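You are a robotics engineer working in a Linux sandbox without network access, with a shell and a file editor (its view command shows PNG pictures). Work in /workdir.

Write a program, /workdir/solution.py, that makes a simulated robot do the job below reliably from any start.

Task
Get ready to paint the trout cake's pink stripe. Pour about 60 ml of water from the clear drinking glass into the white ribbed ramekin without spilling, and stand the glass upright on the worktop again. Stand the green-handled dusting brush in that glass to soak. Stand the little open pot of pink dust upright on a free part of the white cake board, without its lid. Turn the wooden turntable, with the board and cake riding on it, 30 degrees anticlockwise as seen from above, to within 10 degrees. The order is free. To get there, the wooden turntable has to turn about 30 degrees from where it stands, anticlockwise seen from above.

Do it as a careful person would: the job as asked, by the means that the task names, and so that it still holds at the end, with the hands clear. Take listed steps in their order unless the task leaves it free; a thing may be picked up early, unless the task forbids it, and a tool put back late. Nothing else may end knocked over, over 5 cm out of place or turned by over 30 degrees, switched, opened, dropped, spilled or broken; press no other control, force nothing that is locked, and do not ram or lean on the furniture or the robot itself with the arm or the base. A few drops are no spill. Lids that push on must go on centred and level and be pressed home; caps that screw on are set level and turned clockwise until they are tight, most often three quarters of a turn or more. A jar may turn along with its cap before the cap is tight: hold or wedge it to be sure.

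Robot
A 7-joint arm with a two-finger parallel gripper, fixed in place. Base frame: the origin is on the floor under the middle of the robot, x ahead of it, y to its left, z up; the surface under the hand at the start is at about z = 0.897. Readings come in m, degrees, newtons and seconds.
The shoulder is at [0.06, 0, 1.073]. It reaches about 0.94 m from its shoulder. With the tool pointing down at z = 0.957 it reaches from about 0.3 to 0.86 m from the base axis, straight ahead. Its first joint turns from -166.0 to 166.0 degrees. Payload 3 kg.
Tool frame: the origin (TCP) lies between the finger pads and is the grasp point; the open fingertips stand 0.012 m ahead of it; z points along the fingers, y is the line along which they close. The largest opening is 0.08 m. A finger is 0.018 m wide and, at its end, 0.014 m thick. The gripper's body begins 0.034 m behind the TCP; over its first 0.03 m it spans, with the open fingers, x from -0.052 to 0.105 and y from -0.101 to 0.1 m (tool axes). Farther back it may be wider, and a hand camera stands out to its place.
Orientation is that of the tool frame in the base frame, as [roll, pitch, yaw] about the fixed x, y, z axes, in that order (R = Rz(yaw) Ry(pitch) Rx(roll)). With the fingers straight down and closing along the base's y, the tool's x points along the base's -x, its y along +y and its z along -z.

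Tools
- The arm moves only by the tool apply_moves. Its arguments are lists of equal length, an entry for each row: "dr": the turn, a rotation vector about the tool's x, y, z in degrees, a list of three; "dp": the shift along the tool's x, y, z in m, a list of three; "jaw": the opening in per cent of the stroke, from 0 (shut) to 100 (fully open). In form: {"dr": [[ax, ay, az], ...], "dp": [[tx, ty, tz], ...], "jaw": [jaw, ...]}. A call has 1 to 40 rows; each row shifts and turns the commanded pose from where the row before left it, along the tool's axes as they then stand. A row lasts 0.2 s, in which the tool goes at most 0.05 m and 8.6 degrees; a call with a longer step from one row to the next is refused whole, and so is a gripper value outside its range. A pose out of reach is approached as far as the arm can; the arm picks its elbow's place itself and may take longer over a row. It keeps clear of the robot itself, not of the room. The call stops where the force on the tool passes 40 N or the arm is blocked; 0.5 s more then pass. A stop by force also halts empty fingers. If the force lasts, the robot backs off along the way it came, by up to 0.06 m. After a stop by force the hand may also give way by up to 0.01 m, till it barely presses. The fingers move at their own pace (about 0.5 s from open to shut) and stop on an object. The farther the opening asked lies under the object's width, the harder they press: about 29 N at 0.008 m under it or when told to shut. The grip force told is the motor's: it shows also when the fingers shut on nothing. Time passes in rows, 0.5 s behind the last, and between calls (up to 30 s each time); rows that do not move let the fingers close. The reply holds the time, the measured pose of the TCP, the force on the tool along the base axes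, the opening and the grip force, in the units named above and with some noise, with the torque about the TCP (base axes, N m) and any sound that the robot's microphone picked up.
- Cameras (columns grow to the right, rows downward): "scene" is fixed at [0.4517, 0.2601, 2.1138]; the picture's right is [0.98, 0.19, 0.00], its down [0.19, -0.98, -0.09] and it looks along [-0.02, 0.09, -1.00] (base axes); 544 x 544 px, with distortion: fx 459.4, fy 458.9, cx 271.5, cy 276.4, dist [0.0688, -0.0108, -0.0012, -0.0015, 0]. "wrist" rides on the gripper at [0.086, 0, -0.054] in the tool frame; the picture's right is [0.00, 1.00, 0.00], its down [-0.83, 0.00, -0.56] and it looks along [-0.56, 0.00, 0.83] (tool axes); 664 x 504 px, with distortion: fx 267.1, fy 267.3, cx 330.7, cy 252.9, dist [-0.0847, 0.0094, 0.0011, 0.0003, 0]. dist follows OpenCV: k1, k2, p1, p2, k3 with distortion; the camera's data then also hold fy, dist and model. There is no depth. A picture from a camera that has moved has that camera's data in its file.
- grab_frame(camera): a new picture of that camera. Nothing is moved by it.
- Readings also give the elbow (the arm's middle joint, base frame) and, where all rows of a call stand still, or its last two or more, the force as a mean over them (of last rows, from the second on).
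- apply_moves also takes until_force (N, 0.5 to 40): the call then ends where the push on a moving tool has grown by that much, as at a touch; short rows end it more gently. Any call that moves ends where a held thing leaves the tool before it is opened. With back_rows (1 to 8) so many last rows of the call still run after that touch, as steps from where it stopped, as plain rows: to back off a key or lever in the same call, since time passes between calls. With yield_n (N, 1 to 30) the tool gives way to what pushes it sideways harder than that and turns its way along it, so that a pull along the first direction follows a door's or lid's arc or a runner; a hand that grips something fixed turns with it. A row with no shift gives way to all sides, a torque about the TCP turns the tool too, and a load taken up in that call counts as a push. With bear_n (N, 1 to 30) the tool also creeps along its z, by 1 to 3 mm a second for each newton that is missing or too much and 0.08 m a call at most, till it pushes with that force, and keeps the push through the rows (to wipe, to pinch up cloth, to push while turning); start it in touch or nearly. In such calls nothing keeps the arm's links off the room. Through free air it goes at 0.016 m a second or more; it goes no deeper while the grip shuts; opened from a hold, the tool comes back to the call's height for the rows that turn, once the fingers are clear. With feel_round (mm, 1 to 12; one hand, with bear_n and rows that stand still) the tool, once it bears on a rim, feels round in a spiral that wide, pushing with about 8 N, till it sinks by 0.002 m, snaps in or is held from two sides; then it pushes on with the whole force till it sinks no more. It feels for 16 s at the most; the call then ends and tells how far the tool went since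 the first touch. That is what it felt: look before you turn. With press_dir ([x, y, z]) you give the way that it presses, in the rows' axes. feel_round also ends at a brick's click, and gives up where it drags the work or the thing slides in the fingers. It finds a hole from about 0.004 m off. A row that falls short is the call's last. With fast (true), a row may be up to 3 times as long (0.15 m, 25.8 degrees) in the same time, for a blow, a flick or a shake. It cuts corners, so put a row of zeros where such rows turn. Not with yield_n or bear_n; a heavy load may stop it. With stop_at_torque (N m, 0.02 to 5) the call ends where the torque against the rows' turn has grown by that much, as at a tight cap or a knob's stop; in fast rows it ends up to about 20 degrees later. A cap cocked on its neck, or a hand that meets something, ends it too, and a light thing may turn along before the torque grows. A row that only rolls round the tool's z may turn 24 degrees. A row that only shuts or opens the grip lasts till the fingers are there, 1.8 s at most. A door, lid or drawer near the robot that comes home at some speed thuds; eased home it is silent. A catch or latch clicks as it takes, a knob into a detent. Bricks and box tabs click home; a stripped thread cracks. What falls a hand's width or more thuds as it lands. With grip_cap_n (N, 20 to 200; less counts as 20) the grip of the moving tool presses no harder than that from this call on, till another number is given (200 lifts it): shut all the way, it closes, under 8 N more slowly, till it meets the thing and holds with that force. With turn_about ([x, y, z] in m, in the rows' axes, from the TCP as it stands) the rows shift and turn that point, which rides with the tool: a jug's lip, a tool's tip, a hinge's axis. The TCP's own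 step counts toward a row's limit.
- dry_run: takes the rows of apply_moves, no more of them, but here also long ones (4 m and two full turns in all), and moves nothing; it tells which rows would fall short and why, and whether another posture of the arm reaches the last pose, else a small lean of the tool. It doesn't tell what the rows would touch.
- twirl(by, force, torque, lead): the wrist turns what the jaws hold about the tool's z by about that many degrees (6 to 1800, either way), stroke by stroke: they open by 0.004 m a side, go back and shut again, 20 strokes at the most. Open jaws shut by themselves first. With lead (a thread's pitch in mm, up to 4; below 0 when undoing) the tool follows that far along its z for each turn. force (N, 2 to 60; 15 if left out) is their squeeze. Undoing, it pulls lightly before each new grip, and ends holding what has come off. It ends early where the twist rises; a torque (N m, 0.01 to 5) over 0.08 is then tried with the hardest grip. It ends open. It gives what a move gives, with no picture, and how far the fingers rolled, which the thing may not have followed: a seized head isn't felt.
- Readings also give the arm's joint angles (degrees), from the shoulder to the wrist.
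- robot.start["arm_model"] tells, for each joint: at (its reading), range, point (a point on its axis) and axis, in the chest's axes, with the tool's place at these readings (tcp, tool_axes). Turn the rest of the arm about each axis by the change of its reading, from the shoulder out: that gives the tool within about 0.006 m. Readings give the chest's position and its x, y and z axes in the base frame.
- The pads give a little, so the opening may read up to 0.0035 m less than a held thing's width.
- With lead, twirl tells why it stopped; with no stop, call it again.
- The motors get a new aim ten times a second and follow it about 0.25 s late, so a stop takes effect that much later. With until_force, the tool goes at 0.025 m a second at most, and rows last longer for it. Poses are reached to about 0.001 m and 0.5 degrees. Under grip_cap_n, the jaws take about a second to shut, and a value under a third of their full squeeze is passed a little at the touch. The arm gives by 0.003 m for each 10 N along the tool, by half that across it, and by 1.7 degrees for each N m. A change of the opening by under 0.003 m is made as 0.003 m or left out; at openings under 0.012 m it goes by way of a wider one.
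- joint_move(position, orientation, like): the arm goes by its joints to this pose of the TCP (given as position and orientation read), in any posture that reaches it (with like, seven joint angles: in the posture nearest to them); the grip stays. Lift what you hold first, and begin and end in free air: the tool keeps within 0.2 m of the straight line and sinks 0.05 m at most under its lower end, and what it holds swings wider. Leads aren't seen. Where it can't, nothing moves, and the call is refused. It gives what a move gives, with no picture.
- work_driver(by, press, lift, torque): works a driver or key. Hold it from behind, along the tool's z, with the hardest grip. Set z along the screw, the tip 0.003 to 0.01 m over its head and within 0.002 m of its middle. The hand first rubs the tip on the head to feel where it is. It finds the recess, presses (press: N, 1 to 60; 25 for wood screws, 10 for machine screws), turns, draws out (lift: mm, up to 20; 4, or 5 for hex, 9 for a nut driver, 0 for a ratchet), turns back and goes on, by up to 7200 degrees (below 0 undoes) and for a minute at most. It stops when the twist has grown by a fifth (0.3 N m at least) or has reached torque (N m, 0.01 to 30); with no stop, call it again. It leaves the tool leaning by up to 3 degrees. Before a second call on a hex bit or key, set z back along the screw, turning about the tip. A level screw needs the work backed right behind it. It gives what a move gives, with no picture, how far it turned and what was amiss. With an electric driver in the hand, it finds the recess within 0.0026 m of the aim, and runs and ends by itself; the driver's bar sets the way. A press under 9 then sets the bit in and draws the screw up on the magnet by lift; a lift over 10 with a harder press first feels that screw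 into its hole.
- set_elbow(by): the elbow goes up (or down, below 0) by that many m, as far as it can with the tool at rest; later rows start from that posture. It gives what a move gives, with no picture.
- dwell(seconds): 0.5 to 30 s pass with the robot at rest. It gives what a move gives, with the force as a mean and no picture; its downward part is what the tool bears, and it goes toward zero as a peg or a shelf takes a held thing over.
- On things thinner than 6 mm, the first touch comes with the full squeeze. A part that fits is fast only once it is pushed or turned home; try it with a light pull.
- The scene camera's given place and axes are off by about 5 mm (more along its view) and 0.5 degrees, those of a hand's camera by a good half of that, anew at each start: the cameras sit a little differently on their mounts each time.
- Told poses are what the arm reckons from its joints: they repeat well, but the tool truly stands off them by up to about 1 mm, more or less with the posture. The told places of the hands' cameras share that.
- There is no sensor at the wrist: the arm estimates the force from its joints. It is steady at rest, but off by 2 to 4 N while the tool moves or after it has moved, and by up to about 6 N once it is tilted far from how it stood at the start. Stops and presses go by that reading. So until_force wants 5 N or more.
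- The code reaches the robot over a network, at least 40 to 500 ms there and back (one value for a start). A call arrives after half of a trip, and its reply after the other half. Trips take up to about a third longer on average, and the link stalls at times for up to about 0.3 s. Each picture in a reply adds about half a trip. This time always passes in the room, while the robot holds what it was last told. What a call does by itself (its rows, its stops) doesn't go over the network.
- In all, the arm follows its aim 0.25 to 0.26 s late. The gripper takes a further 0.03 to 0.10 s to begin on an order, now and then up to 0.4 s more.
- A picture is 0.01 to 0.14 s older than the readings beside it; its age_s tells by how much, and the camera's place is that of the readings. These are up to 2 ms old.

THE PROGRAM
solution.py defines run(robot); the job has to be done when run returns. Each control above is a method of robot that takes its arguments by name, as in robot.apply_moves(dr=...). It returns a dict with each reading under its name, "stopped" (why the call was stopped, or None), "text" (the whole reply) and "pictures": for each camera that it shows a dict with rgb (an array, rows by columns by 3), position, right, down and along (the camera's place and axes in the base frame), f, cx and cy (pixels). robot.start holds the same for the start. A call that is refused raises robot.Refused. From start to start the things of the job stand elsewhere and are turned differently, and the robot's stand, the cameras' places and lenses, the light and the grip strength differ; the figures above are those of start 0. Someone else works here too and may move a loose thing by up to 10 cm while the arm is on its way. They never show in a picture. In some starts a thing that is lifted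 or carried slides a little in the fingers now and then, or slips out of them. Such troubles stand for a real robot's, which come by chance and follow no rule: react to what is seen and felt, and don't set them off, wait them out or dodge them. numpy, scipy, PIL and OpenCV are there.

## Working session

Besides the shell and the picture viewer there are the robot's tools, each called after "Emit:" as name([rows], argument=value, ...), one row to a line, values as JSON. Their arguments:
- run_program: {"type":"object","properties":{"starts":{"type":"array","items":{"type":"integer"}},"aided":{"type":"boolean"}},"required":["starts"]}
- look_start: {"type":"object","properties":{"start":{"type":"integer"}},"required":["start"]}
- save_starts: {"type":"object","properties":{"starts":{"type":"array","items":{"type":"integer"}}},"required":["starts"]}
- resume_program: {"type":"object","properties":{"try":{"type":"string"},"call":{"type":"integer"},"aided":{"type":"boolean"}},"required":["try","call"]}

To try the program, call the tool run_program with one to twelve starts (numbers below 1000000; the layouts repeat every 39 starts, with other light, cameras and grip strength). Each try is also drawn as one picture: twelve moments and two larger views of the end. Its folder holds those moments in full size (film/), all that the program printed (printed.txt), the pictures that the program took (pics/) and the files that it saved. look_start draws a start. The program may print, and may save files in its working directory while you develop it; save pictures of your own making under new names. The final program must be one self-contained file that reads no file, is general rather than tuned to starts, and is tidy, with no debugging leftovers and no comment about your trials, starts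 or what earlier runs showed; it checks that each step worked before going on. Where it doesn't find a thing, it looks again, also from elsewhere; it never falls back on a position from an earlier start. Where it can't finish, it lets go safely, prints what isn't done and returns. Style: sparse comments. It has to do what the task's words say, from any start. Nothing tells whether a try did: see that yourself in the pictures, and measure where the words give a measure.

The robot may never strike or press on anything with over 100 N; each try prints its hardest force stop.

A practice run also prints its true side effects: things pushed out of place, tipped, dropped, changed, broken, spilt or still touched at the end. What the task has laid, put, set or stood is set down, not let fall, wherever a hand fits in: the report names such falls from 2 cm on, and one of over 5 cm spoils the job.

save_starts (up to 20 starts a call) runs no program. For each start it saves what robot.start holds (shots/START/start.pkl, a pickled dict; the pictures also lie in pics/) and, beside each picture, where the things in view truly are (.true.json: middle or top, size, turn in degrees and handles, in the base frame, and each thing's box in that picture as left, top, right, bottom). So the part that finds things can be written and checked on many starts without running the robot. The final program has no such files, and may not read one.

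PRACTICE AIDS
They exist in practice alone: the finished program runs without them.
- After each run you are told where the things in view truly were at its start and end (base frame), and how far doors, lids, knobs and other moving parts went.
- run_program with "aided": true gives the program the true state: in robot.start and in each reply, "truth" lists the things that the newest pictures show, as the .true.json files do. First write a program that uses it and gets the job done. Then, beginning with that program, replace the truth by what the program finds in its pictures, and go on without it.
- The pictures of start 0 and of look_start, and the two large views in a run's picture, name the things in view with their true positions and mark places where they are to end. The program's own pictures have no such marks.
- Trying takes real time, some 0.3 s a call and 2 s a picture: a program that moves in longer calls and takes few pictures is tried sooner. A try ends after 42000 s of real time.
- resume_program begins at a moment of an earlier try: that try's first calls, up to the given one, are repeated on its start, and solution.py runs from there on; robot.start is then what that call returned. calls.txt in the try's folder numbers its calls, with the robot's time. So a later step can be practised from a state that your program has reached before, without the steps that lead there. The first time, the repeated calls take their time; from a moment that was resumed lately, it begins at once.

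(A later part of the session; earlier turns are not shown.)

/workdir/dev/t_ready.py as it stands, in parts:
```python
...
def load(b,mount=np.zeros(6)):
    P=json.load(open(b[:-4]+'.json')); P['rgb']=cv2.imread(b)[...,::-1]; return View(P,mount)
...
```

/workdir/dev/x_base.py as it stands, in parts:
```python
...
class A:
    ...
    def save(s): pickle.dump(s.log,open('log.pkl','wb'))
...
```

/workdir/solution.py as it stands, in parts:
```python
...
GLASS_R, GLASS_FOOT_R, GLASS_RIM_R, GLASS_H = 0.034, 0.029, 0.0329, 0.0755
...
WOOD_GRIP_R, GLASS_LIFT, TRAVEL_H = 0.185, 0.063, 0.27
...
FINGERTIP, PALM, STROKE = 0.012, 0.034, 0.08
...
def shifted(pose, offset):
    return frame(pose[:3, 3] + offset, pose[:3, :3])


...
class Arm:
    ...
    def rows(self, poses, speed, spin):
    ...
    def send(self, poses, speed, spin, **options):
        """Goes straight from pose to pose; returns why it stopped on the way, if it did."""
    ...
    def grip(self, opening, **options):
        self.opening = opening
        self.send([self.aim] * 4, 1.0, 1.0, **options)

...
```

Emit:
run_program(starts=[61307,140521,222890,305417,398764,470113,589026,664431,712958,803377,891240,956782])

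```text
start 61307: the program ran to its end; ended at 253 s after 147 calls; force stops 0; side effects: none; picture: runs/035_start61307/film.png
truly, at the start (base frame, m): water glass middle [0.303, 0.164, 0.928], turned 84.0 degrees; ramekin middle [0.5, 0.165, 0.914], turned 169.0 degrees; dusting brush middle [0.314, 0.295, 0.897], turned -3.0 degrees; pink dust pot middle [0.39, -0.225, 0.905], turned 125.0 degrees; cake board middle [0.593, 0.533, 0.933], turned 109.0 degrees; wooden turntable middle [0.548, 0.559, 0.918], turned to -0.0 degrees (shut 0.0, open 360.0); green pot lid middle [0.484, 0.426, 0.941], turned 104.0 degrees; green dust pot middle [0.53, 0.388, 0.953], turned 25.0 degrees; blue dust pot middle [0.558, 0.298, 0.953], turned 51.0 degrees; blue pot lid middle [0.589, 0.343, 0.941], turned 104.0 degrees; trout cake middle [0.581, 0.532, 0.979], turned 109.0 degrees; flat brush middle [0.376, 0.048, 0.894], turned -91.0 degrees
truly, at the end (base frame, m): water glass middle [0.3, 0.152, 0.928], turned 84.0 degrees; ramekin middle [0.5, 0.165, 0.914], turned 169.0 degrees; dusting brush middle [0.263, 0.158, 0.985], turned -101.0 degrees; pink dust pot middle [0.622, 0.342, 0.953], turned -129.0 degrees; cake board middle [0.6, 0.558, 0.933], turned 138.0 degrees; wooden turntable middle [0.548, 0.559, 0.918], turned to 29.4 degrees (shut 0.0, open 360.0); green pot lid middle [0.558, 0.411, 0.941], turned 134.0 degrees; green dust pot middle [0.616, 0.401, 0.953], turned 54.0 degrees; flat brush middle [0.376, 0.048, 0.894], turned -91.0 degrees; trout cake middle [0.59, 0.552, 0.979], turned 138.0 degrees; blue dust pot middle [0.684, 0.337, 0.953], turned 80.0 degrees; pink pot lid middle [0.355, 0.002, 0.894], turned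 84.0 degrees; blue pot lid middle [0.69, 0.391, 0.941], turned 133.0 degrees
truly, parts that move: wooden turntable turns from 0 (shut) to 360 (open) degrees: -0 at the start, -0.1 to 29.4 on the way, 29.4 at the end
The board is seen turned by 29 degrees
Done: turn the turntable
The glass went from 109 to 49 ml
Done: pour the water
Done: stand the pink dust on the board
Done: stand the brush in the glass

start 140521: the program ran to its end; ended at 257 s after 141 calls; force stops 0; side effects: none; picture: runs/035_start140521/film.png
truly, at the start (base frame, m): water glass middle [0.459, 0.154, 0.934], turned 128.0 degrees; ramekin middle [0.8, 0.273, 0.919], turned -175.0 degrees; dusting brush middle [0.375, 0.255, 0.903], turned 41.0 degrees; pink dust pot middle [0.549, -0.006, 0.911], turned 135.0 degrees; cake board middle [0.405, 0.62, 0.938], turned 153.0 degrees; wooden turntable middle [0.355, 0.607, 0.923], turned to -0.0 degrees (shut 0.0, open 360.0); blue dust pot middle [0.545, 0.429, 0.958], turned 95.0 degrees; flat brush middle [0.592, 0.122, 0.9], turned -46.0 degrees; green pot lid middle [0.403, 0.467, 0.947], turned 149.0 degrees; green dust pot middle [0.462, 0.473, 0.958], turned 69.0 degrees; pink pot lid middle [0.61, 0.076, 0.899], turned 128.0 degrees; blue pot lid middle [0.536, 0.483, 0.947], turned 148.0 degrees
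truly, at the end (base frame, m): water glass middle [0.465, 0.145, 0.934], turned 129.0 degrees; ramekin middle [0.8, 0.273, 0.919], turned -175.0 degrees; dusting brush middle [0.444, 0.177, 0.991], turned -154.0 degrees; pink dust pot middle [0.567, 0.501, 0.958], turned -179.0 degrees; cake board middle [0.392, 0.643, 0.938], turned -177.0 degrees; wooden turntable middle [0.355, 0.607, 0.923], turned to 29.7 degrees (shut 0.0, open 360.0); flat brush middle [0.592, 0.122, 0.9], turned -46.0 degrees; pink pot lid middle [0.61, 0.076, 0.899], turned 128.0 degrees; green pot lid middle [0.466, 0.51, 0.947], turned 179.0 degrees; green dust pot middle [0.515, 0.544, 0.958], turned 99.0 degrees
truly, parts that move: wooden turntable turns from 0 (shut) to 360 (open) degrees: -0 at the start, -0 to 29.7 on the way, 29.7 at the end
The board is seen turned by 29 degrees
Done: turn the turntable
The glass went from 109 to 50 ml
Done: pour the water
Done: stand the pink dust on the board
Done: stand the brush in the glass

start 222890: the program ran to its end; ended at 267 s after 142 calls; force stops 0; side effects: none; picture: runs/035_start222890/film.png
truly, at the start (base frame, m): water glass middle [0.566, 0.07, 0.939], turned 130.0 degrees; ramekin middle [0.763, 0.256, 0.924], turned -136.0 degrees; dusting brush middle [0.479, 0.168, 0.908], turned 43.0 degrees; pink dust pot middle [0.815, -0.139, 0.916], turned -100.0 degrees; cake board middle [0.498, 0.534, 0.943], turned 155.0 degrees; wooden turntable middle [0.448, 0.52, 0.928], turned to -0.0 degrees (shut 0.0, open 360.0); blue dust pot middle [0.644, 0.347, 0.963], turned 97.0 degrees; green dust pot middle [0.56, 0.389, 0.963], turned 71.0 degrees; green pot lid middle [0.501, 0.381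, 0.952], turned 151.0 degrees; flat brush middle [0.7, 0.044, 0.904], turned -45.0 degrees; blue pot lid middle [0.633, 0.4, 0.952], turned 150.0 degrees
truly, at the end (base frame, m): water glass middle [0.571, 0.062, 0.939], turned 130.0 degrees; ramekin middle [0.763, 0.256, 0.924], turned -136.0 degrees; dusting brush middle [0.561, 0.098, 0.995], turned -165.0 degrees; pink dust pot middle [0.667, 0.42, 0.963], turned -40.0 degrees; cake board middle [0.485, 0.556, 0.943], turned -176.0 degrees; wooden turntable middle [0.448, 0.52, 0.928], turned to 29.1 degrees (shut 0.0, open 360.0); flat brush middle [0.7, 0.044, 0.904], turned -45.0 degrees; pink pot lid middle [0.719, -0.004, 0.904], turned 130.0 degrees; green pot lid middle [0.562, 0.424, 0.952], turned -180.0 degrees; green dust pot middle [0.609, 0.459, 0.963], turned 100.0 degrees
truly, parts that move: wooden turntable turns from 0 (shut) to 360 (open) degrees: -0 at the start, -0 to 29.3 on the way, 29.1 at the end
The board is seen turned by 29 degrees
Done: turn the turntable
The glass went from 111 to 52 ml
Done: pour the water
Done: stand the pink dust on the board
Done: stand the brush in the glass

start 305417: the program ran to its end; ended at 270 s after 155 calls; force stops 0; side effects: none; picture: runs/035_start305417/film.png
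truly, at the start (base frame, m): water glass middle [0.616, 0.249, 0.929], turned -157.0 degrees; ramekin middle [0.809, 0.382, 0.914], turned -38.0 degrees; dusting brush middle [0.439, 0.2, 0.898], turned 54.0 degrees; pink dust pot middle [0.841, -0.111, 0.906], turned -51.0 degrees; cake board middle [0.388, 0.563, 0.933], turned 166.0 degrees; wooden turntable middle [0.342, 0.539, 0.918], turned to -0.0 degrees (shut 0.0, open 360.0); green pot lid middle [0.42, 0.414, 0.942], turned 162.0 degrees; trout cake middle [0.382, 0.553, 0.979], turned 166.0 degrees; green dust pot middle [0.476, 0.432, 0.953], turned 82.0 degrees
truly, at the end (base frame, m): water glass middle [0.616, 0.249, 0.929], turned -157.0 degrees; ramekin middle [0.809, 0.382, 0.914], turned -38.0 degrees; dusting brush middle [0.607, 0.285, 0.985], turned -167.0 degrees; pink dust pot middle [0.576, 0.485, 0.953], turned 45.0 degrees; cake board middle [0.37, 0.583, 0.933], turned -164.0 degrees; wooden turntable middle [0.342, 0.539, 0.918], turned to 29.5 degrees (shut 0.0, open 360.0); green pot lid middle [0.472, 0.468, 0.942], turned -169.0 degrees; green dust pot middle [0.512, 0.512, 0.953], turned 112.0 degrees; blue dust pot middle [0.603, 0.535, 0.953], turned 138.0 degrees; flat brush middle [0.68, 0.121, 0.895], turned -34.0 degrees; blue pot lid middle [0.56, 0.569, 0.942], turned -169.0 degrees; pink pot lid middle [0.707, 0.077, 0.894], turned 141.0 degrees; trout cake middle [0.37, 0.571, 0.979], turned -164.0 degrees
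truly, parts that move: wooden turntable turns from 0 (shut) to 360 (open) degrees: -0 at the start, -0 to 29.5 on the way, 29.5 at the end
The board is seen turned by 30 degrees
Done: turn the turntable
The glass went from 110 to 49 ml
Done: pour the water
Done: stand the pink dust on the board
Done: stand the brush in the glass

start 398764: the program ran to its end; ended at 322 s after 144 calls; force stops 0; side effects: none; picture: runs/035_start398764/film.png
truly, at the start (base frame, m): water glass middle [0.593, 0.153, 0.946], turned 142.0 degrees; ramekin middle [0.693, 0.278, 0.932], turned 142.0 degrees; dusting brush middle [0.488, 0.232, 0.915], turned 54.0 degrees; pink dust pot middle [0.927, -0.088, 0.923], turned 149.0 degrees; cake board middle [0.434, 0.594, 0.951], turned 167.0 degrees; wooden turntable middle [0.388, 0.57, 0.936], turned to -0.0 degrees (shut 0.0, open 360.0); trout cake middle [0.428, 0.584, 0.996], turned 167.0 degrees; green pot lid middle [0.468, 0.445, 0.959], turned 162.0 degrees
truly, at the end (base frame, m): water glass middle [0.602, 0.146, 0.946], turned 141.0 degrees; ramekin middle [0.693, 0.278, 0.932], turned 142.0 degrees; dusting brush middle [0.586, 0.18, 1.003], turned -159.0 degrees; pink dust pot middle [0.197, 0.683, 0.971], turned 174.0 degrees; cake board middle [0.416, 0.614, 0.951], turned -164.0 degrees; wooden turntable middle [0.388, 0.57, 0.936], turned to 29.5 degrees (shut 0.0, open 360.0); flat brush middle [0.73, 0.154, 0.912], turned -31.0 degrees; pink pot lid middle [0.758, 0.111, 0.912], turned 142.0 degrees; green pot lid middle [0.519, 0.501, 0.959], turned -168.0 degrees; green dust pot middle [0.559, 0.545, 0.971], turned 112.0 degrees
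truly, parts that move: wooden turntable turns from 0 (shut) to 360 (open) degrees: -0 at the start, -0 to 29.5 on the way, 29.5 at the end
The board is seen turned by 29 degrees
Done: turn the turntable
The glass went from 109 to 50 ml
Done: pour the water
Done: stand the pink dust on the board
Done: stand the brush in the glass

start 470113: the program ran to its end; ended at 300 s after 163 calls; force stops 0; side effects: spilled 12 ml or g; something was spilt; picture: runs/035_start470113/film.png
truly, at the start (base frame, m): water glass middle [0.638, -0.293, 0.928], turned 34.0 degrees; ramekin middle [0.864, -0.331, 0.914], turned 95.0 degrees; dusting brush middle [0.524, -0.187, 0.897], turned 2.0 degrees; pink dust pot middle [0.565, -0.716, 0.905], turned -131.0 degrees; cake board middle [0.776, 0.078, 0.933], turned 114.0 degrees; wooden turntable middle [0.729, 0.099, 0.918], turned to -0.0 degrees (shut 0.0, open 360.0); green pot lid middle [0.679, -0.04, 0.941], turned 110.0 degrees; green dust pot middle [0.729, -0.073, 0.953], turned 30.0 degrees
truly, at the end (base frame, m): water glass middle [0.637, -0.293, 0.928], turned 17.0 degrees; ramekin middle [0.864, -0.331, 0.914], turned 95.0 degrees; dusting brush middle [0.658, -0.263, 0.985], turned 147.0 degrees; pink dust pot middle [0.703, 0.318, 0.953], turned -110.0 degrees; cake board middle [0.781, 0.103, 0.933], turned 144.0 degrees; wooden turntable middle [0.729, 0.099, 0.918], turned to 29.2 degrees (shut 0.0, open 360.0); green pot lid middle [0.754, -0.047, 0.941], turned 140.0 degrees; green dust pot middle [0.813, -0.051, 0.953], turned 60.0 degrees; flat brush middle [0.61, -0.426, 0.894], turned -84.0 degrees; blue dust pot middle [0.887, -0.109, 0.953], turned 86.0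 degrees; pink pot lid middle [0.594, -0.475, 0.894], turned 89.0 degrees; trout cake middle [0.771, 0.096, 0.979], turned 144.0 degrees; blue pot lid middle [0.887, -0.054, 0.941], turned 139.0 degrees
truly, parts that move: wooden turntable turns from 0 (shut) to 360 (open) degrees: -0 at the start, -0 to 29.4 on the way, 29.2 at the end
The board is seen turned by 30 degrees
Done: turn the turntable
Trouble: the glass slipped out of the fingers
The glass went from 97 to 37 ml
Done: pour the water
Done: stand the pink dust on the board
Done: stand the brush in the glass

start 589026: the program ran to its end; ended at 259 s after 142 calls; force stops 0; side effects: none; picture: runs/035_start589026/film.png
truly, at the start (base frame, m): water glass middle [0.596, 0.051, 0.937], turned 130.0 degrees; ramekin middle [0.719, 0.154, 0.923], turned 130.0 degrees; dusting brush middle [0.509, 0.15, 0.906], turned 43.0 degrees; pink dust pot middle [0.852, -0.213, 0.914], turned -17.0 degrees; cake board middle [0.529, 0.515, 0.942], turned 155.0 degrees; wooden turntable middle [0.479, 0.501, 0.927], turned to -0.0 degrees (shut 0.0, open 360.0); green pot lid middle [0.532, 0.363, 0.95], turned 151.0 degrees; trout cake middle [0.521, 0.506, 0.988], turned 155.0 degrees; green dust pot middle [0.59, 0.37, 0.962], turned 71.0 degrees
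truly, at the end (base frame, m): water glass middle [0.602, 0.042, 0.937], turned 130.0 degrees; ramekin middle [0.719, 0.154, 0.923], turned 130.0 degrees; dusting brush middle [0.592, 0.079, 0.994], turned -172.0 degrees; pink dust pot middle [0.691, 0.4, 0.962], turned 0.0 degrees; cake board middle [0.515, 0.538, 0.942], turned -176.0 degrees; wooden turntable middle [0.479, 0.501, 0.927], turned to 29.4 degrees (shut 0.0, open 360.0); flat brush middle [0.73, 0.025, 0.903], turned -45.0 degrees; pink pot lid middle [0.75, -0.023, 0.903], turned 130.0 degrees; green pot lid middle [0.593, 0.406, 0.95], turned -180.0 degrees; green dust pot middle [0.64, 0.441, 0.962], turned 100.0 degrees
truly, parts that move: wooden turntable turns from 0 (shut) to 360 (open) degrees: -0 at the start, -0 to 29.5 on the way, 29.4 at the end
The board is seen turned by 30 degrees
Done: turn the turntable
The glass went from 109 to 50 ml
Done: pour the water
Done: stand the pink dust on the board
Done: stand the brush in the glass

start 664431: the program ran to its end; ended at 248 s after 141 calls; force stops 0; side effects: none; picture: runs/035_start664431/film.png
truly, at the start (base frame, m): water glass middle [0.7, 0.309, 0.933], turned -179.0 degrees; ramekin middle [0.869, 0.341, 0.919], turned -78.0 degrees; dusting brush middle [0.473, 0.218, 0.902], turned 52.0 degrees; pink dust pot middle [0.745, 0.001, 0.91], turned 55.0 degrees; cake board middle [0.433, 0.582, 0.938], turned 164.0 degrees; wooden turntable middle [0.386, 0.56, 0.923], turned to -0.0 degrees (shut 0.0, open 360.0)
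truly, at the end (base frame, m): water glass middle [0.7, 0.309, 0.933], turned -179.0 degrees; ramekin middle [0.869, 0.341, 0.919], turned -78.0 degrees; dusting brush middle [0.702, 0.346, 0.99], turned 178.0 degrees; pink dust pot middle [0.618, 0.499, 0.958], turned 173.0 degrees; cake board middle [0.416, 0.602, 0.938], turned -166.0 degrees; wooden turntable middle [0.386, 0.56, 0.923], turned to 29.4 degrees (shut 0.0, open 360.0); green pot lid middle [0.514, 0.485, 0.946], turned -170.0 degrees; green dust pot middle [0.555, 0.527, 0.958], turned 110.0 degrees; blue dust pot middle [0.647, 0.547, 0.958], turned 136.0 degrees; flat brush middle [0.71, 0.131, 0.899], turned -37.0 degrees; blue pot lid middle [0.605, 0.583, 0.946], turned -171.0 degrees; trout cake middle [0.415, 0.59, 0.984], turned -166.0 degrees; pink pot lid middle [0.738, 0.087, 0.899], turned 139.0 degrees
truly, parts that move: wooden turntable turns from 0 (shut) to 360 (open) degrees: -0 at the start, -0 to 29.5 on the way, 29.4 at the end
The board is seen turned by 30 degrees
Done: turn the turntable
The glass went from 110 to 50 ml
Done: pour the water
Done: stand the pink dust on the board
Done: stand the brush in the glass

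start 712958: the program ran to its end; ended at 274 s after 142 calls; force stops 0; side effects: none; picture: runs/035_start712958/film.png
truly, at the start (base frame, m): water glass middle [0.434, 0.15, 0.943], turned 129.0 degrees; ramekin middle [0.573, 0.291, 0.929], turned -146.0 degrees; dusting brush middle [0.35, 0.251, 0.912], turned 42.0 degrees; pink dust pot middle [0.771, -0.063, 0.92], turned 170.0 degrees; cake board middle [0.378, 0.616, 0.948], turned 154.0 degrees; wooden turntable middle [0.328, 0.603, 0.933], turned to -0.0 degrees (shut 0.0, open 360.0); flat brush middle [0.568, 0.121, 0.909], turned -46.0 degrees; blue dust pot middle [0.519, 0.426, 0.968], turned 96.0 degrees; pink pot lid middle [0.586, 0.073, 0.909], turned 129.0 degrees; green dust pot middle [0.436, 0.47, 0.968], turned 70.0 degrees; blue pot lid middle [0.51, 0.48, 0.956], turned 149.0 degrees; green pot lid middle [0.377, 0.464, 0.956], turned 150.0 degrees; mixing dish middle [0.709, 0.063, 0.913], turned 129.0 degrees; work sheet middle [0.675, 0.017, 0.906], its own corners [[0.918, -0.032, 0.907], [0.646, 0.262, 0.906], [0.433, 0.066, 0.906], [0.705, -0.228, 0.906]], 100% lying open
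truly, at the end (base frame, m): water glass middle [0.438, 0.141, 0.943], turned 129.0 degrees; ramekin middle [0.573, 0.291, 0.929], turned -146.0 degrees; dusting brush middle [0.418, 0.173, 1.0], turned -152.0 degrees; pink dust pot middle [0.542, 0.499, 0.968], turned 147.0 degrees; cake board middle [0.365, 0.639, 0.948], turned -177.0 degrees; wooden turntable middle [0.328, 0.603, 0.933], turned to 29.3 degrees (shut 0.0, open 360.0); flat brush middle [0.568, 0.121, 0.909], turned -46.0 degrees; pink pot lid middle [0.586, 0.073, 0.909], turned 129.0 degrees; green pot lid middle [0.439, 0.506, 0.956], turned 179.0 degrees; green dust pot middle [0.488, 0.54, 0.968], turned 99.0 degrees
truly, parts that move: wooden turntable turns from 0 (shut) to 360 (open) degrees: -0 at the start, -0 to 29.4 on the way, 29.3 at the end
The board is seen turned by 28 degrees
Done: turn the turntable
The glass went from 109 to 50 ml
Done: pour the water
Done: stand the pink dust on the board
Done: stand the brush in the glass

start 803377: the program ran to its end; ended at 408 s after 259 calls; force stops 0; side effects: none; picture: runs/035_start803377/film.png
truly, at the start (base frame, m): water glass middle [0.502, -0.261, 0.938], turned 96.0 degrees; ramekin middle [0.79, -0.213, 0.924], turned -19.0 degrees; dusting brush middle [0.485, -0.13, 0.907], turned 9.0 degrees; pink dust pot middle [0.622, -0.657, 0.915], turned 42.0 degrees; cake board middle [0.705, 0.162, 0.943], turned 121.0 degrees; wooden turntable middle [0.656, 0.178, 0.928], turned to -0.0 degrees (shut 0.0, open 360.0); green pot lid middle [0.622, 0.034, 0.951], turned 117.0 degrees; green dust pot middle [0.675, 0.007, 0.963], turned 37.0 degrees; trout cake middle [0.694, 0.159,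 0.989], turned 121.0 degrees; blue dust pot middle [0.721, -0.074, 0.963], turned 63.0 degrees; blue pot lid middle [0.743, -0.024, 0.951], turned 116.0 degrees
truly, at the end (base frame, m): water glass middle [0.502, -0.271, 0.938], turned 94.0 degrees; ramekin middle [0.79, -0.213, 0.924], turned -19.0 degrees; dusting brush middle [0.517, -0.237, 0.995], turned 168.0 degrees; pink dust pot middle [0.6, 0.392, 0.963], turned 52.0 degrees; cake board middle [0.707, 0.189, 0.943], turned 151.0 degrees; wooden turntable middle [0.656, 0.178, 0.928], turned to 29.5 degrees (shut 0.0, open 360.0); flat brush middle [0.598, -0.356, 0.904], turned -80.0 degrees; pink pot lid middle [0.588, -0.407, 0.904], turned 96.0 degrees; green pot lid middle [0.698, 0.036, 0.951], turned 146.0 degrees; green dust pot middle [0.757, 0.039, 0.963], turned 67.0 degrees
truly, parts that move: wooden turntable turns from 0 (shut) to 360 (open) degrees: -0 at the start, -0 to 29.5 on the way, 29.5 at the end
The board is seen turned by 30 degrees
Done: turn the turntable
The glass went from 109 to 49 ml
Done: pour the water
Trouble: the pot is not to be seen
Trouble: the pot slipped out of the fingers
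Done: stand the pink dust on the board
Done: stand the brush in the glass

start 891240: the program ran to its end; ended at 273 s after 143 calls; force stops 0; side effects: none; picture: runs/035_start891240/film.png
truly, at the start (base frame, m): water glass middle [0.519, 0.095, 0.935], turned 134.0 degrees; ramekin middle [0.845, 0.3, 0.92], turned -136.0 degrees; dusting brush middle [0.426, 0.188, 0.904], turned 47.0 degrees; pink dust pot middle [0.785, -0.22, 0.912], turned 168.0 degrees; cake board middle [0.422, 0.555, 0.939], turned 159.0 degrees; wooden turntable middle [0.373, 0.537, 0.924], turned to -0.0 degrees (shut 0.0, open 360.0); pink pot lid middle [0.677, 0.032, 0.9], turned 134.0 degrees; flat brush middle [0.654, 0.077, 0.9], turned -41.0 degrees
truly, at the end (base frame, m): water glass middle [0.523, 0.088, 0.935], turned 134.0 degrees; ramekin middle [0.845, 0.3, 0.92], turned -136.0 degrees; dusting brush middle [0.512, 0.124, 0.991], turned -159.0 degrees; pink dust pot middle [0.592, 0.448, 0.959], turned 120.0 degrees; cake board middle [0.407, 0.576, 0.939], turned -172.0 degrees; wooden turntable middle [0.373, 0.537, 0.924], turned to 29.5 degrees (shut 0.0, open 360.0); flat brush middle [0.654, 0.077, 0.9], turned -41.0 degrees; pink pot lid middle [0.677, 0.032, 0.9], turned 134.0 degrees; green pot lid middle [0.493, 0.45, 0.948], turned -176.0 degrees; green dust pot middle [0.538, 0.488, 0.959], turned 104.0 degrees
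truly, parts that move: wooden turntable turns from 0 (shut) to 360 (open) degrees: -0 at the start, -0 to 29.5 on the way, 29.5 at the end
The board is seen turned by 29 degrees
Done: turn the turntable
The glass went from 111 to 51 ml
Done: pour the water
Done: stand the pink dust on the board
Done: stand the brush in the glass

start 956782: the program ran to its end; ended at 289 s after 141 calls; force stops 0; side effects: none; picture: runs/035_start956782/film.png
truly, at the start (base frame, m): water glass middle [0.445, 0.163, 0.934], turned 129.0 degrees; ramekin middle [0.625, 0.341, 0.919], turned 36.0 degrees; dusting brush middle [0.361, 0.264, 0.903], turned 41.0 degrees; pink dust pot middle [0.831, -0.042, 0.911], turned -138.0 degrees; cake board middle [0.39, 0.629, 0.938], turned 154.0 degrees; wooden turntable middle [0.34, 0.616, 0.923], turned to -0.0 degrees (shut 0.0, open 360.0); flat brush middle [0.578, 0.134, 0.9], turned -48.0 degrees; pink pot lid middle [0.596, 0.086, 0.899], turned 129.0 degrees
truly, at the end (base frame, m): water glass middle [0.45, 0.156, 0.934], turned 129.0 degrees; ramekin middle [0.625, 0.341, 0.919], turned 36.0 degrees; dusting brush middle [0.43, 0.187, 0.991], turned -151.0 degrees; pink dust pot middle [0.551, 0.514, 0.958], turned 166.0 degrees; cake board middle [0.377, 0.652, 0.938], turned -177.0 degrees; wooden turntable middle [0.34, 0.616, 0.923], turned to 29.5 degrees (shut 0.0, open 360.0); flat brush middle [0.578, 0.134, 0.9], turned -48.0 degrees; pink pot lid middle [0.596, 0.086, 0.899], turned 129.0 degrees; green pot lid middle [0.451, 0.519, 0.947], turned 179.0 degrees; green dust pot middle [0.5, 0.553, 0.958], turned 99.0 degrees
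truly, parts that move: wooden turntable turns from 0 (shut) to 360 (open) degrees: -0 at the start, -0 to 29.5 on the way, 29.5 at the end
The board is seen turned by 30 degrees
Done: turn the turntable
The glass went from 109 to 49 ml
Done: pour the water
Done: stand the pink dust on the board
Done: stand the brush in the glass
```

```bash
cd /workdir/runs/035_start470113; sed -n 30,75p calls.txt; ls pics | grep png | tr '\n' ' '; python3 - <<'E'
from PIL import Image, ImageDraw
import glob,json
fs=sorted(glob.glob('pics/*.png'))[12:20]
s=Image.new("RGB",(664*2,504*3))
for i,f in enumerate(fs):
    print(f,json.load(open(f[:-4]+'.json')))
    if i<6:
        im=Image.open(f).convert("RGB").resize((664,504)); ImageDraw.Draw(im).text((3,3),f[5:],fill=(255,255,0))
        s.paste(im,((i%2)*664,(i//2)*504))
s.save('/tmp/a.png')
E
```

```text
30 58.9 s grab_frame
31 62.0 s joint_move
32 63.2 s dwell
33 63.4 s grab_frame
34 64.9 s joint_move
35 66.1 s dwell
36 66.3 s grab_frame
37 74.3 s joint_move
38 75.8 s apply_moves
39 77.0 s dwell
40 77.2 s grab_frame
41 78.3 s apply_moves
42 82.4 s apply_moves
43 83.7 s dwell
44 83.9 s grab_frame
45 85.2 s apply_moves
46 86.9 s apply_moves
47 88.2 s apply_moves
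48 90.0 s apply_moves
49 92.0 s apply_moves
50 93.3 s apply_moves
51 95.8 s joint_move
52 97.0 s dwell
53 97.3 s grab_frame
54 98.7 s joint_move
55 99.9 s dwell
56 100.1 s grab_frame
57 106.9 s joint_move
58 108.5 s apply_moves
59 109.7 s dwell
60 109.9 s grab_frame
61 111.0 s apply_moves
62 115.3 s apply_moves
63 116.5 s dwell
64 116.7 s grab_frame
65 118.0 s apply_moves
66 119.7 s apply_moves
67 121.0 s apply_moves
68 122.8 s apply_moves
69 126.9 s apply_moves
70 128.1 s dwell
71 128.3 s grab_frame
72 129.7 s dwell
73 130.0 s grab_frame
74 135.3 s apply_moves
75 136.5 s dwell
000_scene.png 000_wrist.png 003_wrist.png 007_wrist.png 011_wrist.png 014_wrist.png 018_wrist.png 021_wrist.png 034_wrist.png 037_wrist.png 041_wrist.png 044_wrist.png 049_wrist.png 054_wrist.png 065_wrist.png 069_wrist.png 074_wrist.png 079_wrist.png 087_wrist.png 090_wrist.png 093_wrist.png 107_wrist.png 114_wrist.png 117_wrist.png 118_scene.png 121_wrist.png 124_wrist.png 129_wrist.png 132_wrist.png 149_wrist.png 152_wrist.png 156_wrist.png 159_wrist.png 163_wrist.png 172_wrist.png 178_wrist.png 181_wrist.png 190_wrist.png 194_wrist.png pics/049_wrist.png {'position': [0.656, -0.2581, 1.1137], 'right': [-0.8903, 0.4556, 0.0017], 'down': [0.4473, 0.8749, -0.1858], 'along': [-0.0862, -0.1646, -0.9826], 'f': 267.1, 'cx': 330.7, 'cy': 252.9, 'fy': 267.3, 'dist': [-0.0847, 0.0094, 0.0011, 0.0003, 0], 'model': 'radial', 'age_s': 0.023}
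pics/054_wrist.png {'position': [0.6295, -0.3102, 1.0538], 'right': [-0.8904, 0.4552, 0.0021], 'down': [0.447, 0.8751, -0.1857], 'along': [-0.0863, -0.1644, -0.9827], 'f': 267.1, 'cx': 330.7, 'cy': 252.9, 'fy': 267.3, 'dist': [-0.0847, 0.0094, 0.0011, 0.0003, 0], 'model': 'radial', 'age_s': 0.021}
pics/065_wrist.png {'position': [0.4783, -0.2653, 1.2395], 'right': [0.537, 0.8437, -0.0014], 'down': [0.7695, -0.4891, 0.4107], 'along': [0.3457, -0.2216, -0.9118], 'f': 267.1, 'cx': 330.7, 'cy': 252.9, 'fy': 267.3, 'dist': [-0.0847, 0.0094, 0.0011, 0.0003, 0], 'model': 'radial', 'age_s': 0.021}
pics/069_wrist.png {'position': [0.5226, -0.1765, 1.2397], 'right': [0.3601, 0.9329, -0.0001], 'down': [0.8508, -0.3284, 0.4103], 'along': [0.3827, -0.1479, -0.912], 'f': 267.1, 'cx': 330.7, 'cy': 252.9, 'fy': 267.3, 'dist': [-0.0847, 0.0094, 0.0011, 0.0003, 0], 'model': 'radial', 'age_s': 0.037}
pics/074_wrist.png {'position': [0.6647, -0.2501, 1.114], 'right': [-0.899, 0.4381, 0.0001], 'down': [0.4302, 0.8829, -0.1882], 'along': [-0.0826, -0.1692, -0.9821], 'f': 267.1, 'cx': 330.7, 'cy': 252.9, 'fy': 267.3, 'dist': [-0.0847, 0.0094, 0.0011, 0.0003, 0], 'model': 'radial', 'age_s': 0.04}
pics/079_wrist.png {'position': [0.6387, -0.3028, 1.0539], 'right': [-0.899, 0.4379, 0.0004], 'down': [0.4301, 0.883, -0.1881], 'along': [-0.0828, -0.169, -0.9821], 'f': 267.1, 'cx': 330.7, 'cy': 252.9, 'fy': 267.3, 'dist': [-0.0847, 0.0094, 0.0011, 0.0003, 0], 'model': 'radial', 'age_s': 0.031}
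pics/087_wrist.png {'position': [0.8917, -0.2428, 1.1165], 'right': [-0.7137, -0.7004, 0.0034], 'down': [-0.6887, 0.7009, -0.1853], 'along': [0.1274, -0.1347, -0.9826], 'f': 267.1, 'cx': 330.7, 'cy': 252.9, 'fy': 267.3, 'dist': [-0.0847, 0.0094, 0.0011, 0.0003, 0], 'model': 'radial', 'age_s': 0.037}
pics/090_wrist.png {'position': [0.8917, -0.2428, 1.1164], 'right': [-0.7138, -0.7004, 0.0034], 'down': [-0.6887, 0.701, -0.1853], 'along': [0.1274, -0.1346, -0.9826], 'f': 267.1, 'cx': 330.7, 'cy': 252.9, 'fy': 267.3, 'dist': [-0.0847, 0.0094, 0.0011, 0.0003, 0], 'model': 'radial', 'age_s': 0.018}
```

View /tmp/a.png

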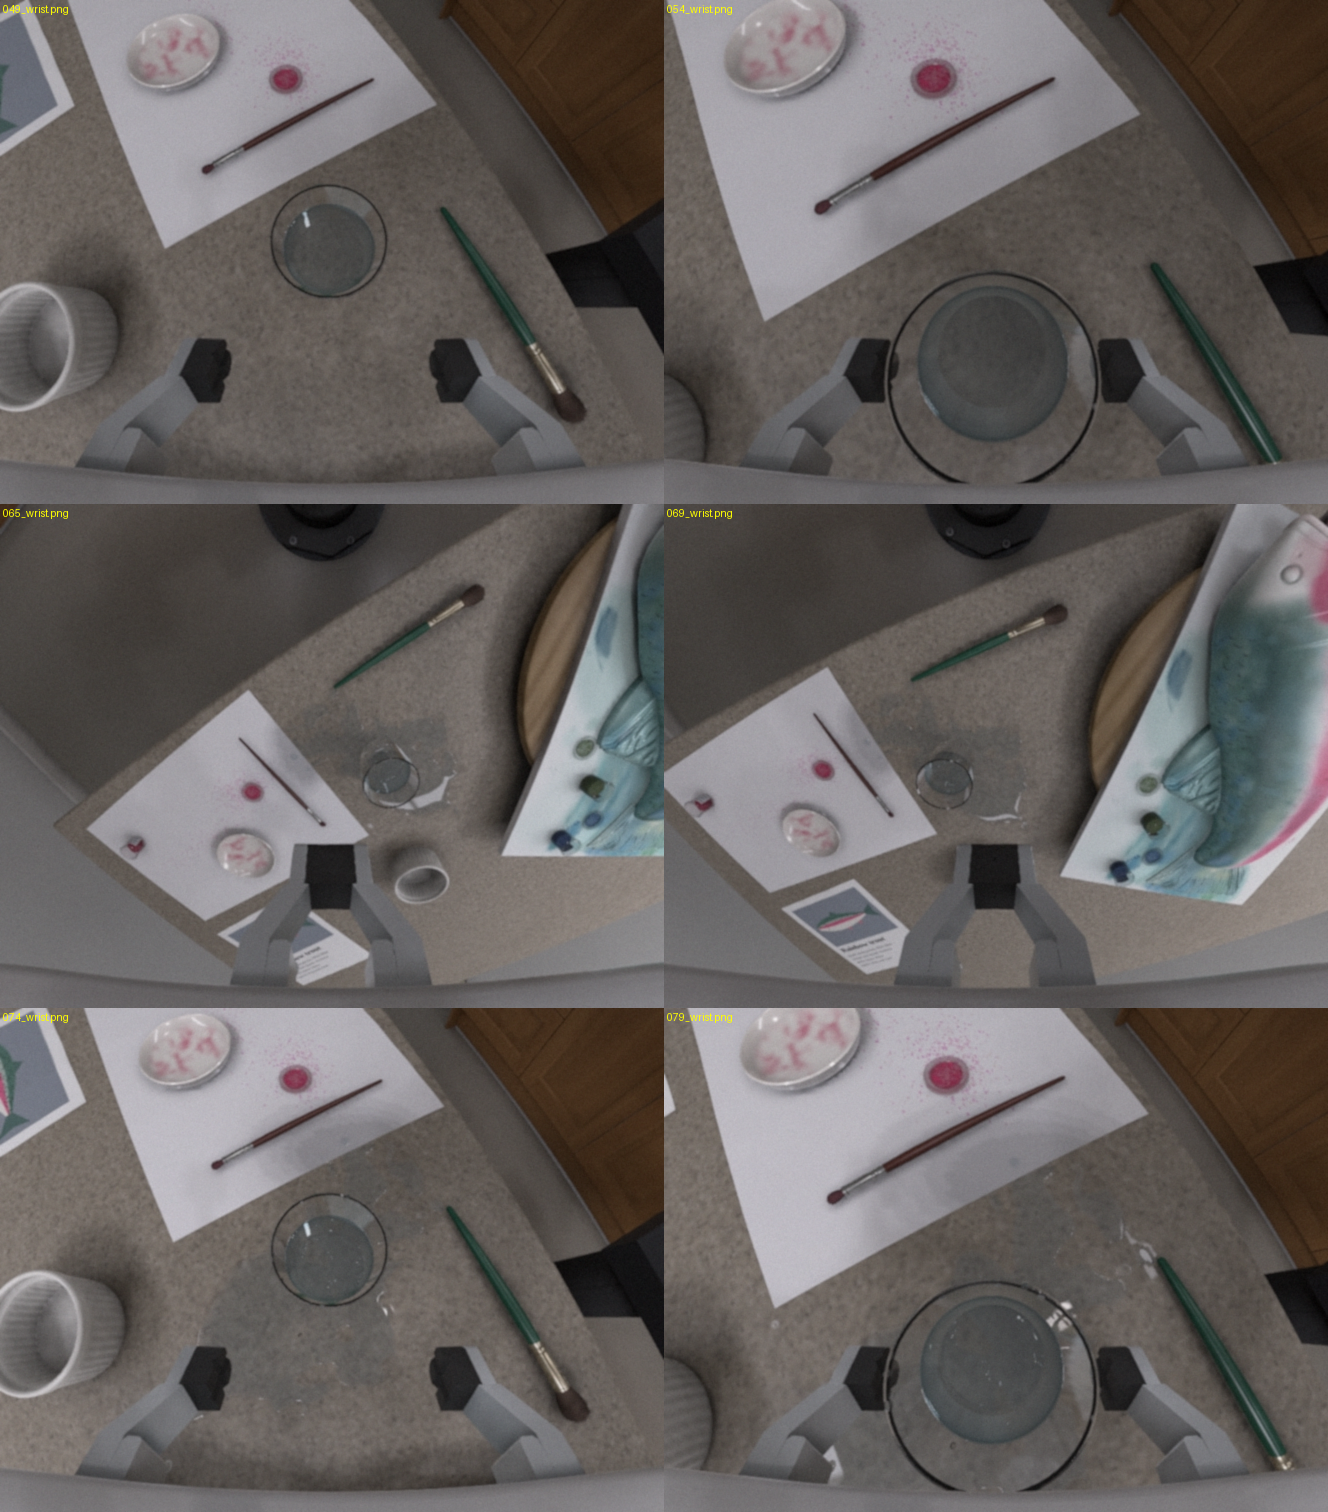

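```bash
cd /workdir; mkdir -p dev/bak035; cp dev/p?_*.py dev/bak035/; cp solution.py dev/bak035/solution_final.py; cat >> solution.py <<'E'


def run(robot):
    arm = Arm(robot)
    arm.opening = 0
    print(robot.start["text"])
    shifts, turns = arm.rows([shifted(arm.aim, (GLASS_LIFT - 0.012) * Z)], 0.06, 25)
    reply = robot.apply_moves(dp=shifts, dr=turns, jaw=[0.0] * len(shifts))
    print(reply["text"])
    reply = robot.grab_frame(camera="wrist")
    print([t for t in reply["truth"] if "glass" in t["name"]])
    print(robot.dwell(seconds=2)["text"])
    reply = robot.grab_frame(camera="wrist")
    print([t for t in reply["truth"] if "glass" in t["name"]])
E
```

```text
(no output)
```

Emit:
resume_program(try="035_start470113", call=47, aided=true)

```text
start 470113: the program ran to its end; ended at 93 s after 4 calls; force stops 0; side effects: spilled 12 ml or g; something was spilt; picture: runs/036_start470113/film.png
truly, at the start (base frame, m): water glass middle [0.638, -0.293, 0.928], turned 34.0 degrees; ramekin middle [0.864, -0.331, 0.914], turned 95.0 degrees; dusting brush middle [0.524, -0.187, 0.897], turned 2.0 degrees; pink dust pot middle [0.565, -0.716, 0.905], turned -131.0 degrees; cake board middle [0.776, 0.078, 0.933], turned 114.0 degrees; wooden turntable middle [0.729, 0.099, 0.918], turned to -0.0 degrees (shut 0.0, open 360.0); green pot lid middle [0.679, -0.04, 0.941], turned 110.0 degrees; green dust pot middle [0.729, -0.073, 0.953], turned 30.0 degrees
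truly, at the end (base frame, m): water glass middle [0.647, -0.286, 0.928], turned 20.0 degrees; ramekin middle [0.864, -0.331, 0.914], turned 95.0 degrees; dusting brush middle [0.524, -0.187, 0.897], turned 2.0 degrees; pink dust pot middle [0.565, -0.716, 0.905], turned -131.0 degrees; cake board middle [0.781, 0.103, 0.933], turned 144.0 degrees; wooden turntable middle [0.729, 0.099, 0.918], turned to 29.3 degrees (shut 0.0, open 360.0); flat brush middle [0.61, -0.426, 0.894], turned -84.0 degrees; pink pot lid middle [0.594, -0.475, 0.894], turned 89.0 degrees; green pot lid middle [0.754, -0.047, 0.941], turned 140.0 degrees; mixing dish middle [0.683, -0.561, 0.898], turned 89.0 degrees; green dust pot middle [0.813, -0.051, 0.953], turned 60.0 degrees; work sheet middle [0.628, -0.575, 0.891], its own corners [[0.785, -0.766, 0.892], [0.761, -0.367, 0.891], [0.471, -0.384, 0.891], [0.495, -0.783, 0.891]], 100% lying open; blue dust pot middle [0.887, -0.109, 0.953], turned 86.0 degrees; blue pot lid middle [0.887, -0.054, 0.941], turned 139.0 degrees; trout cake middle [0.771, 0.096, 0.979], turned 144.0 degrees
truly, parts that move: wooden turntable turns from 0 (shut) to 360 (open) degrees: -0 at the start, -0 to 29.4 on the way, 29.3 at the end
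time: 88.2
position: [0.6388, -0.2891, 0.9659]
orientation: [179.7, -44.9, -116.8]
wrist_force: [-1.1, 1.2, -2.0]
torque: [-0.11, -0.09, -0.14]
grip_width: 0.066
gripper_force: 28.2
joint angles: [-15.4, 29.5, -0.1, 96.7, -46.4, 72.3, -56.4]
elbow: [0.2789, -0.061, 1.3071]
joints allow a turn about the tool's z of: [180.0, -150.0]
chest position: [-0.0001, -0.0, 1.0731]
chest axes: [[1.0, 0.0, 0.0], [0.0, 1.0, 0.0], [0.0, 0.0, 1.0]]
time: 90.0
position: [0.6389, -0.2893, 1.0171]
orientation: [179.8, -44.8, -116.8]
wrist_force: [0.0, 0.7, 0.2]
torque: [-0.15, -0.01, -0.1]
grip_width: 0.006
gripper_force: 0.0
joint angles: [-15.1, 25.8, 0.0, 95.1, -45.2, 76.2, -60.1]
elbow: [0.2642, -0.055, 1.3219]
joints allow a turn about the tool's z of: [180.0, -150.0]
chest position: [-0.0001, -0.0, 1.0731]
chest axes: [[1.0, 0.0, 0.0], [0.0, 1.0, 0.0], [0.0, 0.0, 1.0]]
stopped in row 5: the held thing left the tool; the commanded pose is now the measured one
[{'name': 'water glass', 'centre': [0.647, -0.286, 0.928], 'size': [0.068, 0.066, 0.075], 'yaw': 20.0, 'tilt': 0, 'foot_top_z': [0.891, 0.966]}]
time: 93.0
position: [0.6387, -0.2892, 1.0169]
orientation: [179.8, -44.8, -116.8]
wrist_force: [0.1, 0.7, 1.2]
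mean force: [0.12, 0.71, 1.15]
torque: [-0.06, 0.01, -0.19]
grip_width: 0.0
gripper_force: 22.2
joint angles: [-15.1, 25.8, -0.1, 95.2, -45.3, 76.1, -60.0]
elbow: [0.2642, -0.055, 1.3219]
chest position: [-0.0001, -0.0, 1.0731]
chest axes: [[1.0, 0.0, 0.0], [0.0, 1.0, 0.0], [0.0, 0.0, 1.0]]
[{'name': 'water glass', 'centre': [0.647, -0.286, 0.928], 'size': [0.068, 0.066, 0.075], 'yaw': 20.0, 'tilt': 0, 'foot_top_z': [0.891, 0.966]}]
```

```bash
cd /workdir; cp dev/bak035/solution_final.py solution.py; cd runs/035_start803377; python3 - <<'E'
from PIL import Image, ImageDraw
import glob
fs=sorted(glob.glob('pics/*.png'))
print(len(fs),[f[5:-4] for f in fs])
fs=fs[20:44]
s=Image.new("RGB",(332*4,252*6))
for i,f in enumerate(fs):
    im=Image.open(f).convert("RGB").resize((332,252)); ImageDraw.Draw(im).text((3,3),f[5:],fill=(255,255,0))
    s.paste(im,((i%4)*332,(i//4)*252))
s.save('/tmp/a.png')
E
```

```text
77 ['000_scene', '000_wrist', '003_wrist', '007_wrist', '011_wrist', '015_wrist', '019_wrist', '022_wrist', '035_wrist', '038_wrist', '042_wrist', '045_wrist', '050_wrist', '055_wrist', '064_wrist', '066_wrist', '070_wrist', '084_wrist', '091_wrist', '094_wrist', '095_scene', '098_wrist', '101_wrist', '105_wrist', '108_wrist', '111_wrist', '115_wrist', '116_scene', '119_wrist', '122_wrist', '123_scene', '126_wrist', '129_wrist', '130_scene', '133_wrist', '136_wrist', '137_scene', '140_wrist', '143_wrist', '144_scene', '147_wrist', '150_wrist', '151_scene', '155_wrist', '158_wrist', '159_scene', '162_wrist', '165_wrist', '166_scene', '170_wrist', '173_wrist', '174_scene', '177_wrist', '180_wrist', '183_wrist', '187_wrist', '188_scene', '191_wrist', '194_wrist', '199_wrist', '202_wrist', '213_wrist', '216_wrist', '220_wrist', '223_wrist', '228_wrist', '231_wrist', '246_wrist',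 '250_wrist', '253_wrist', '256_wrist', '260_wrist', '269_wrist', '275_wrist', '278_wrist', '287_wrist', '290_wrist']
```

View /tmp/a.png

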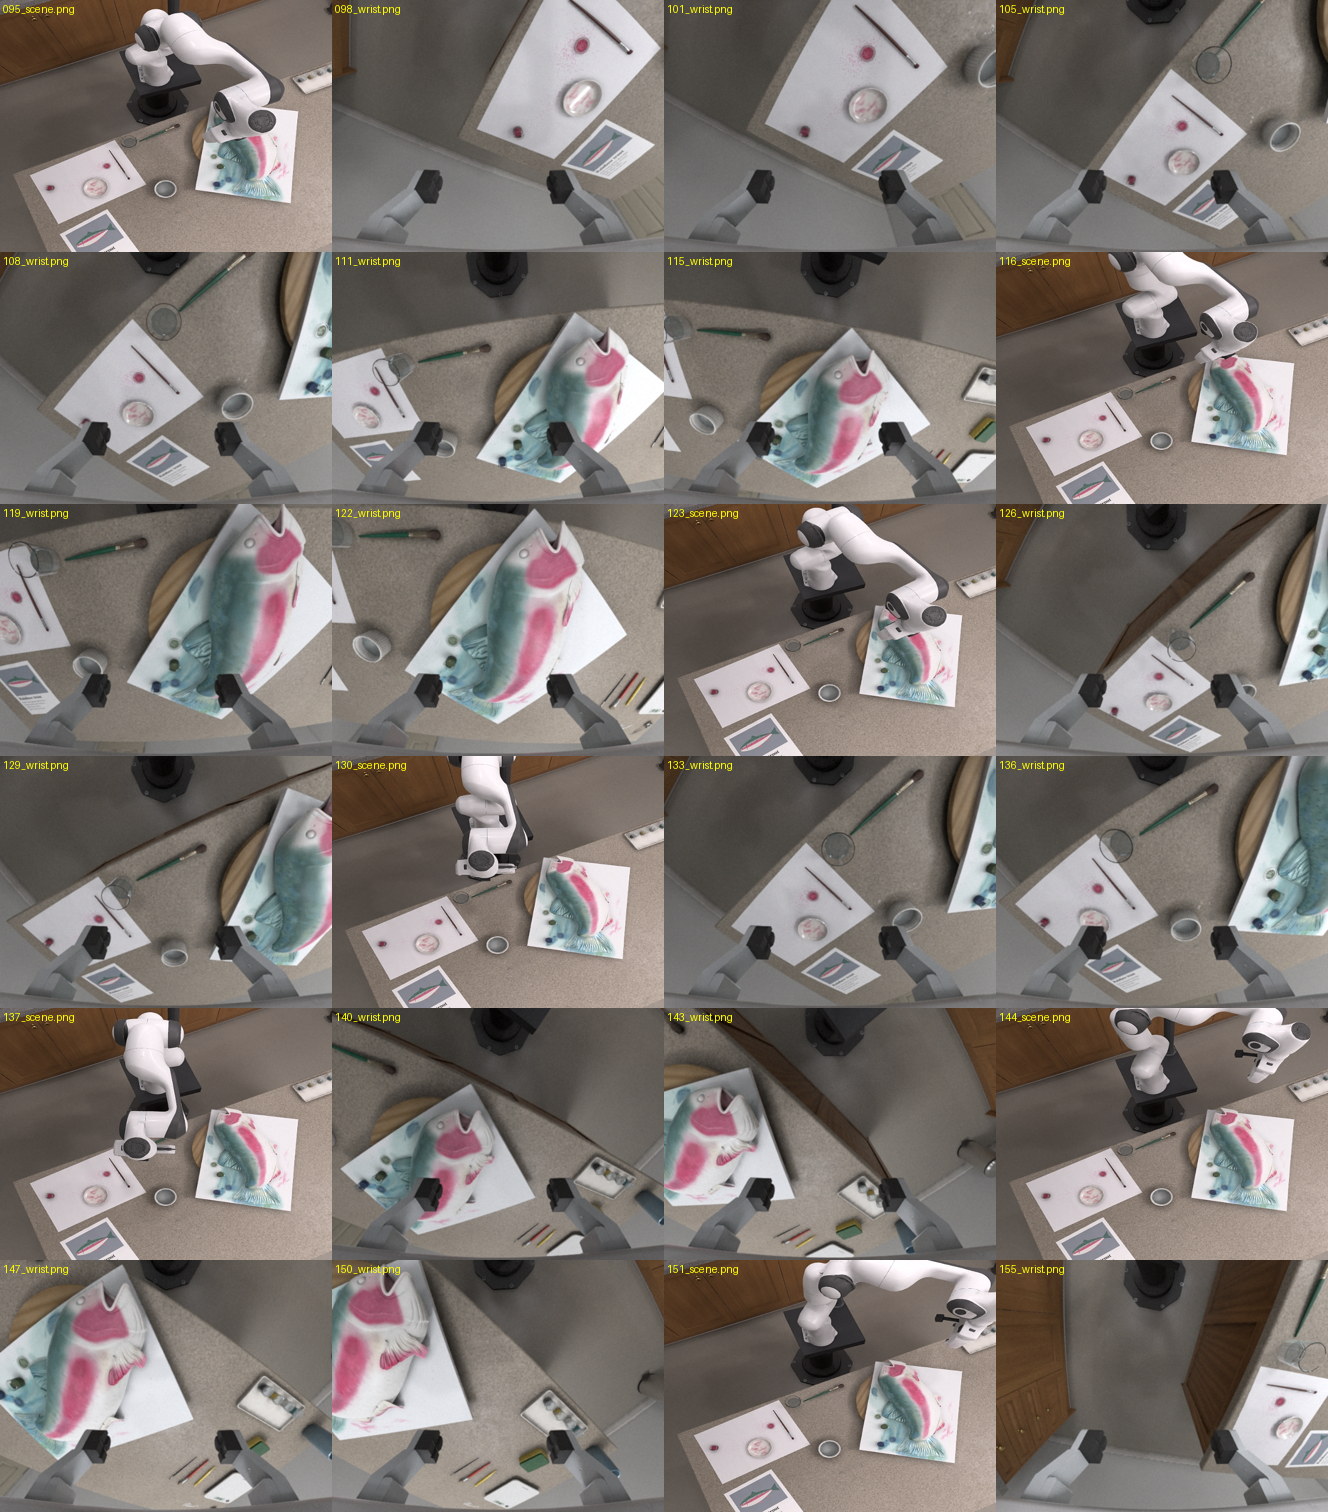

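```bash
cd /workdir; cat >> solution.py <<'E'


def run(robot):
    arm = Arm(robot)
    arm.grip(2 * GLASS_R - 0.012, grip_cap_n=200)
    print(arm.width)
    grasp = arm.aim
    arm.send([shifted(grasp, 0.012 * Z)], 0.03, 25)
    shifts, turns = arm.rows([shifted(grasp, GLASS_LIFT * Z)], 0.06, 25)
    reply = robot.apply_moves(dp=shifts, dr=turns, jaw=[100 * arm.opening / STROKE] * len(shifts))
    print(reply["stopped"], reply["grip_width"], reply["gripper_force"])
    robot.dwell(seconds=2)
    reply = robot.grab_frame(camera="wrist")
    print([t for t in reply["truth"] if "glass" in t["name"]])
E
```

```text
(no output)
```

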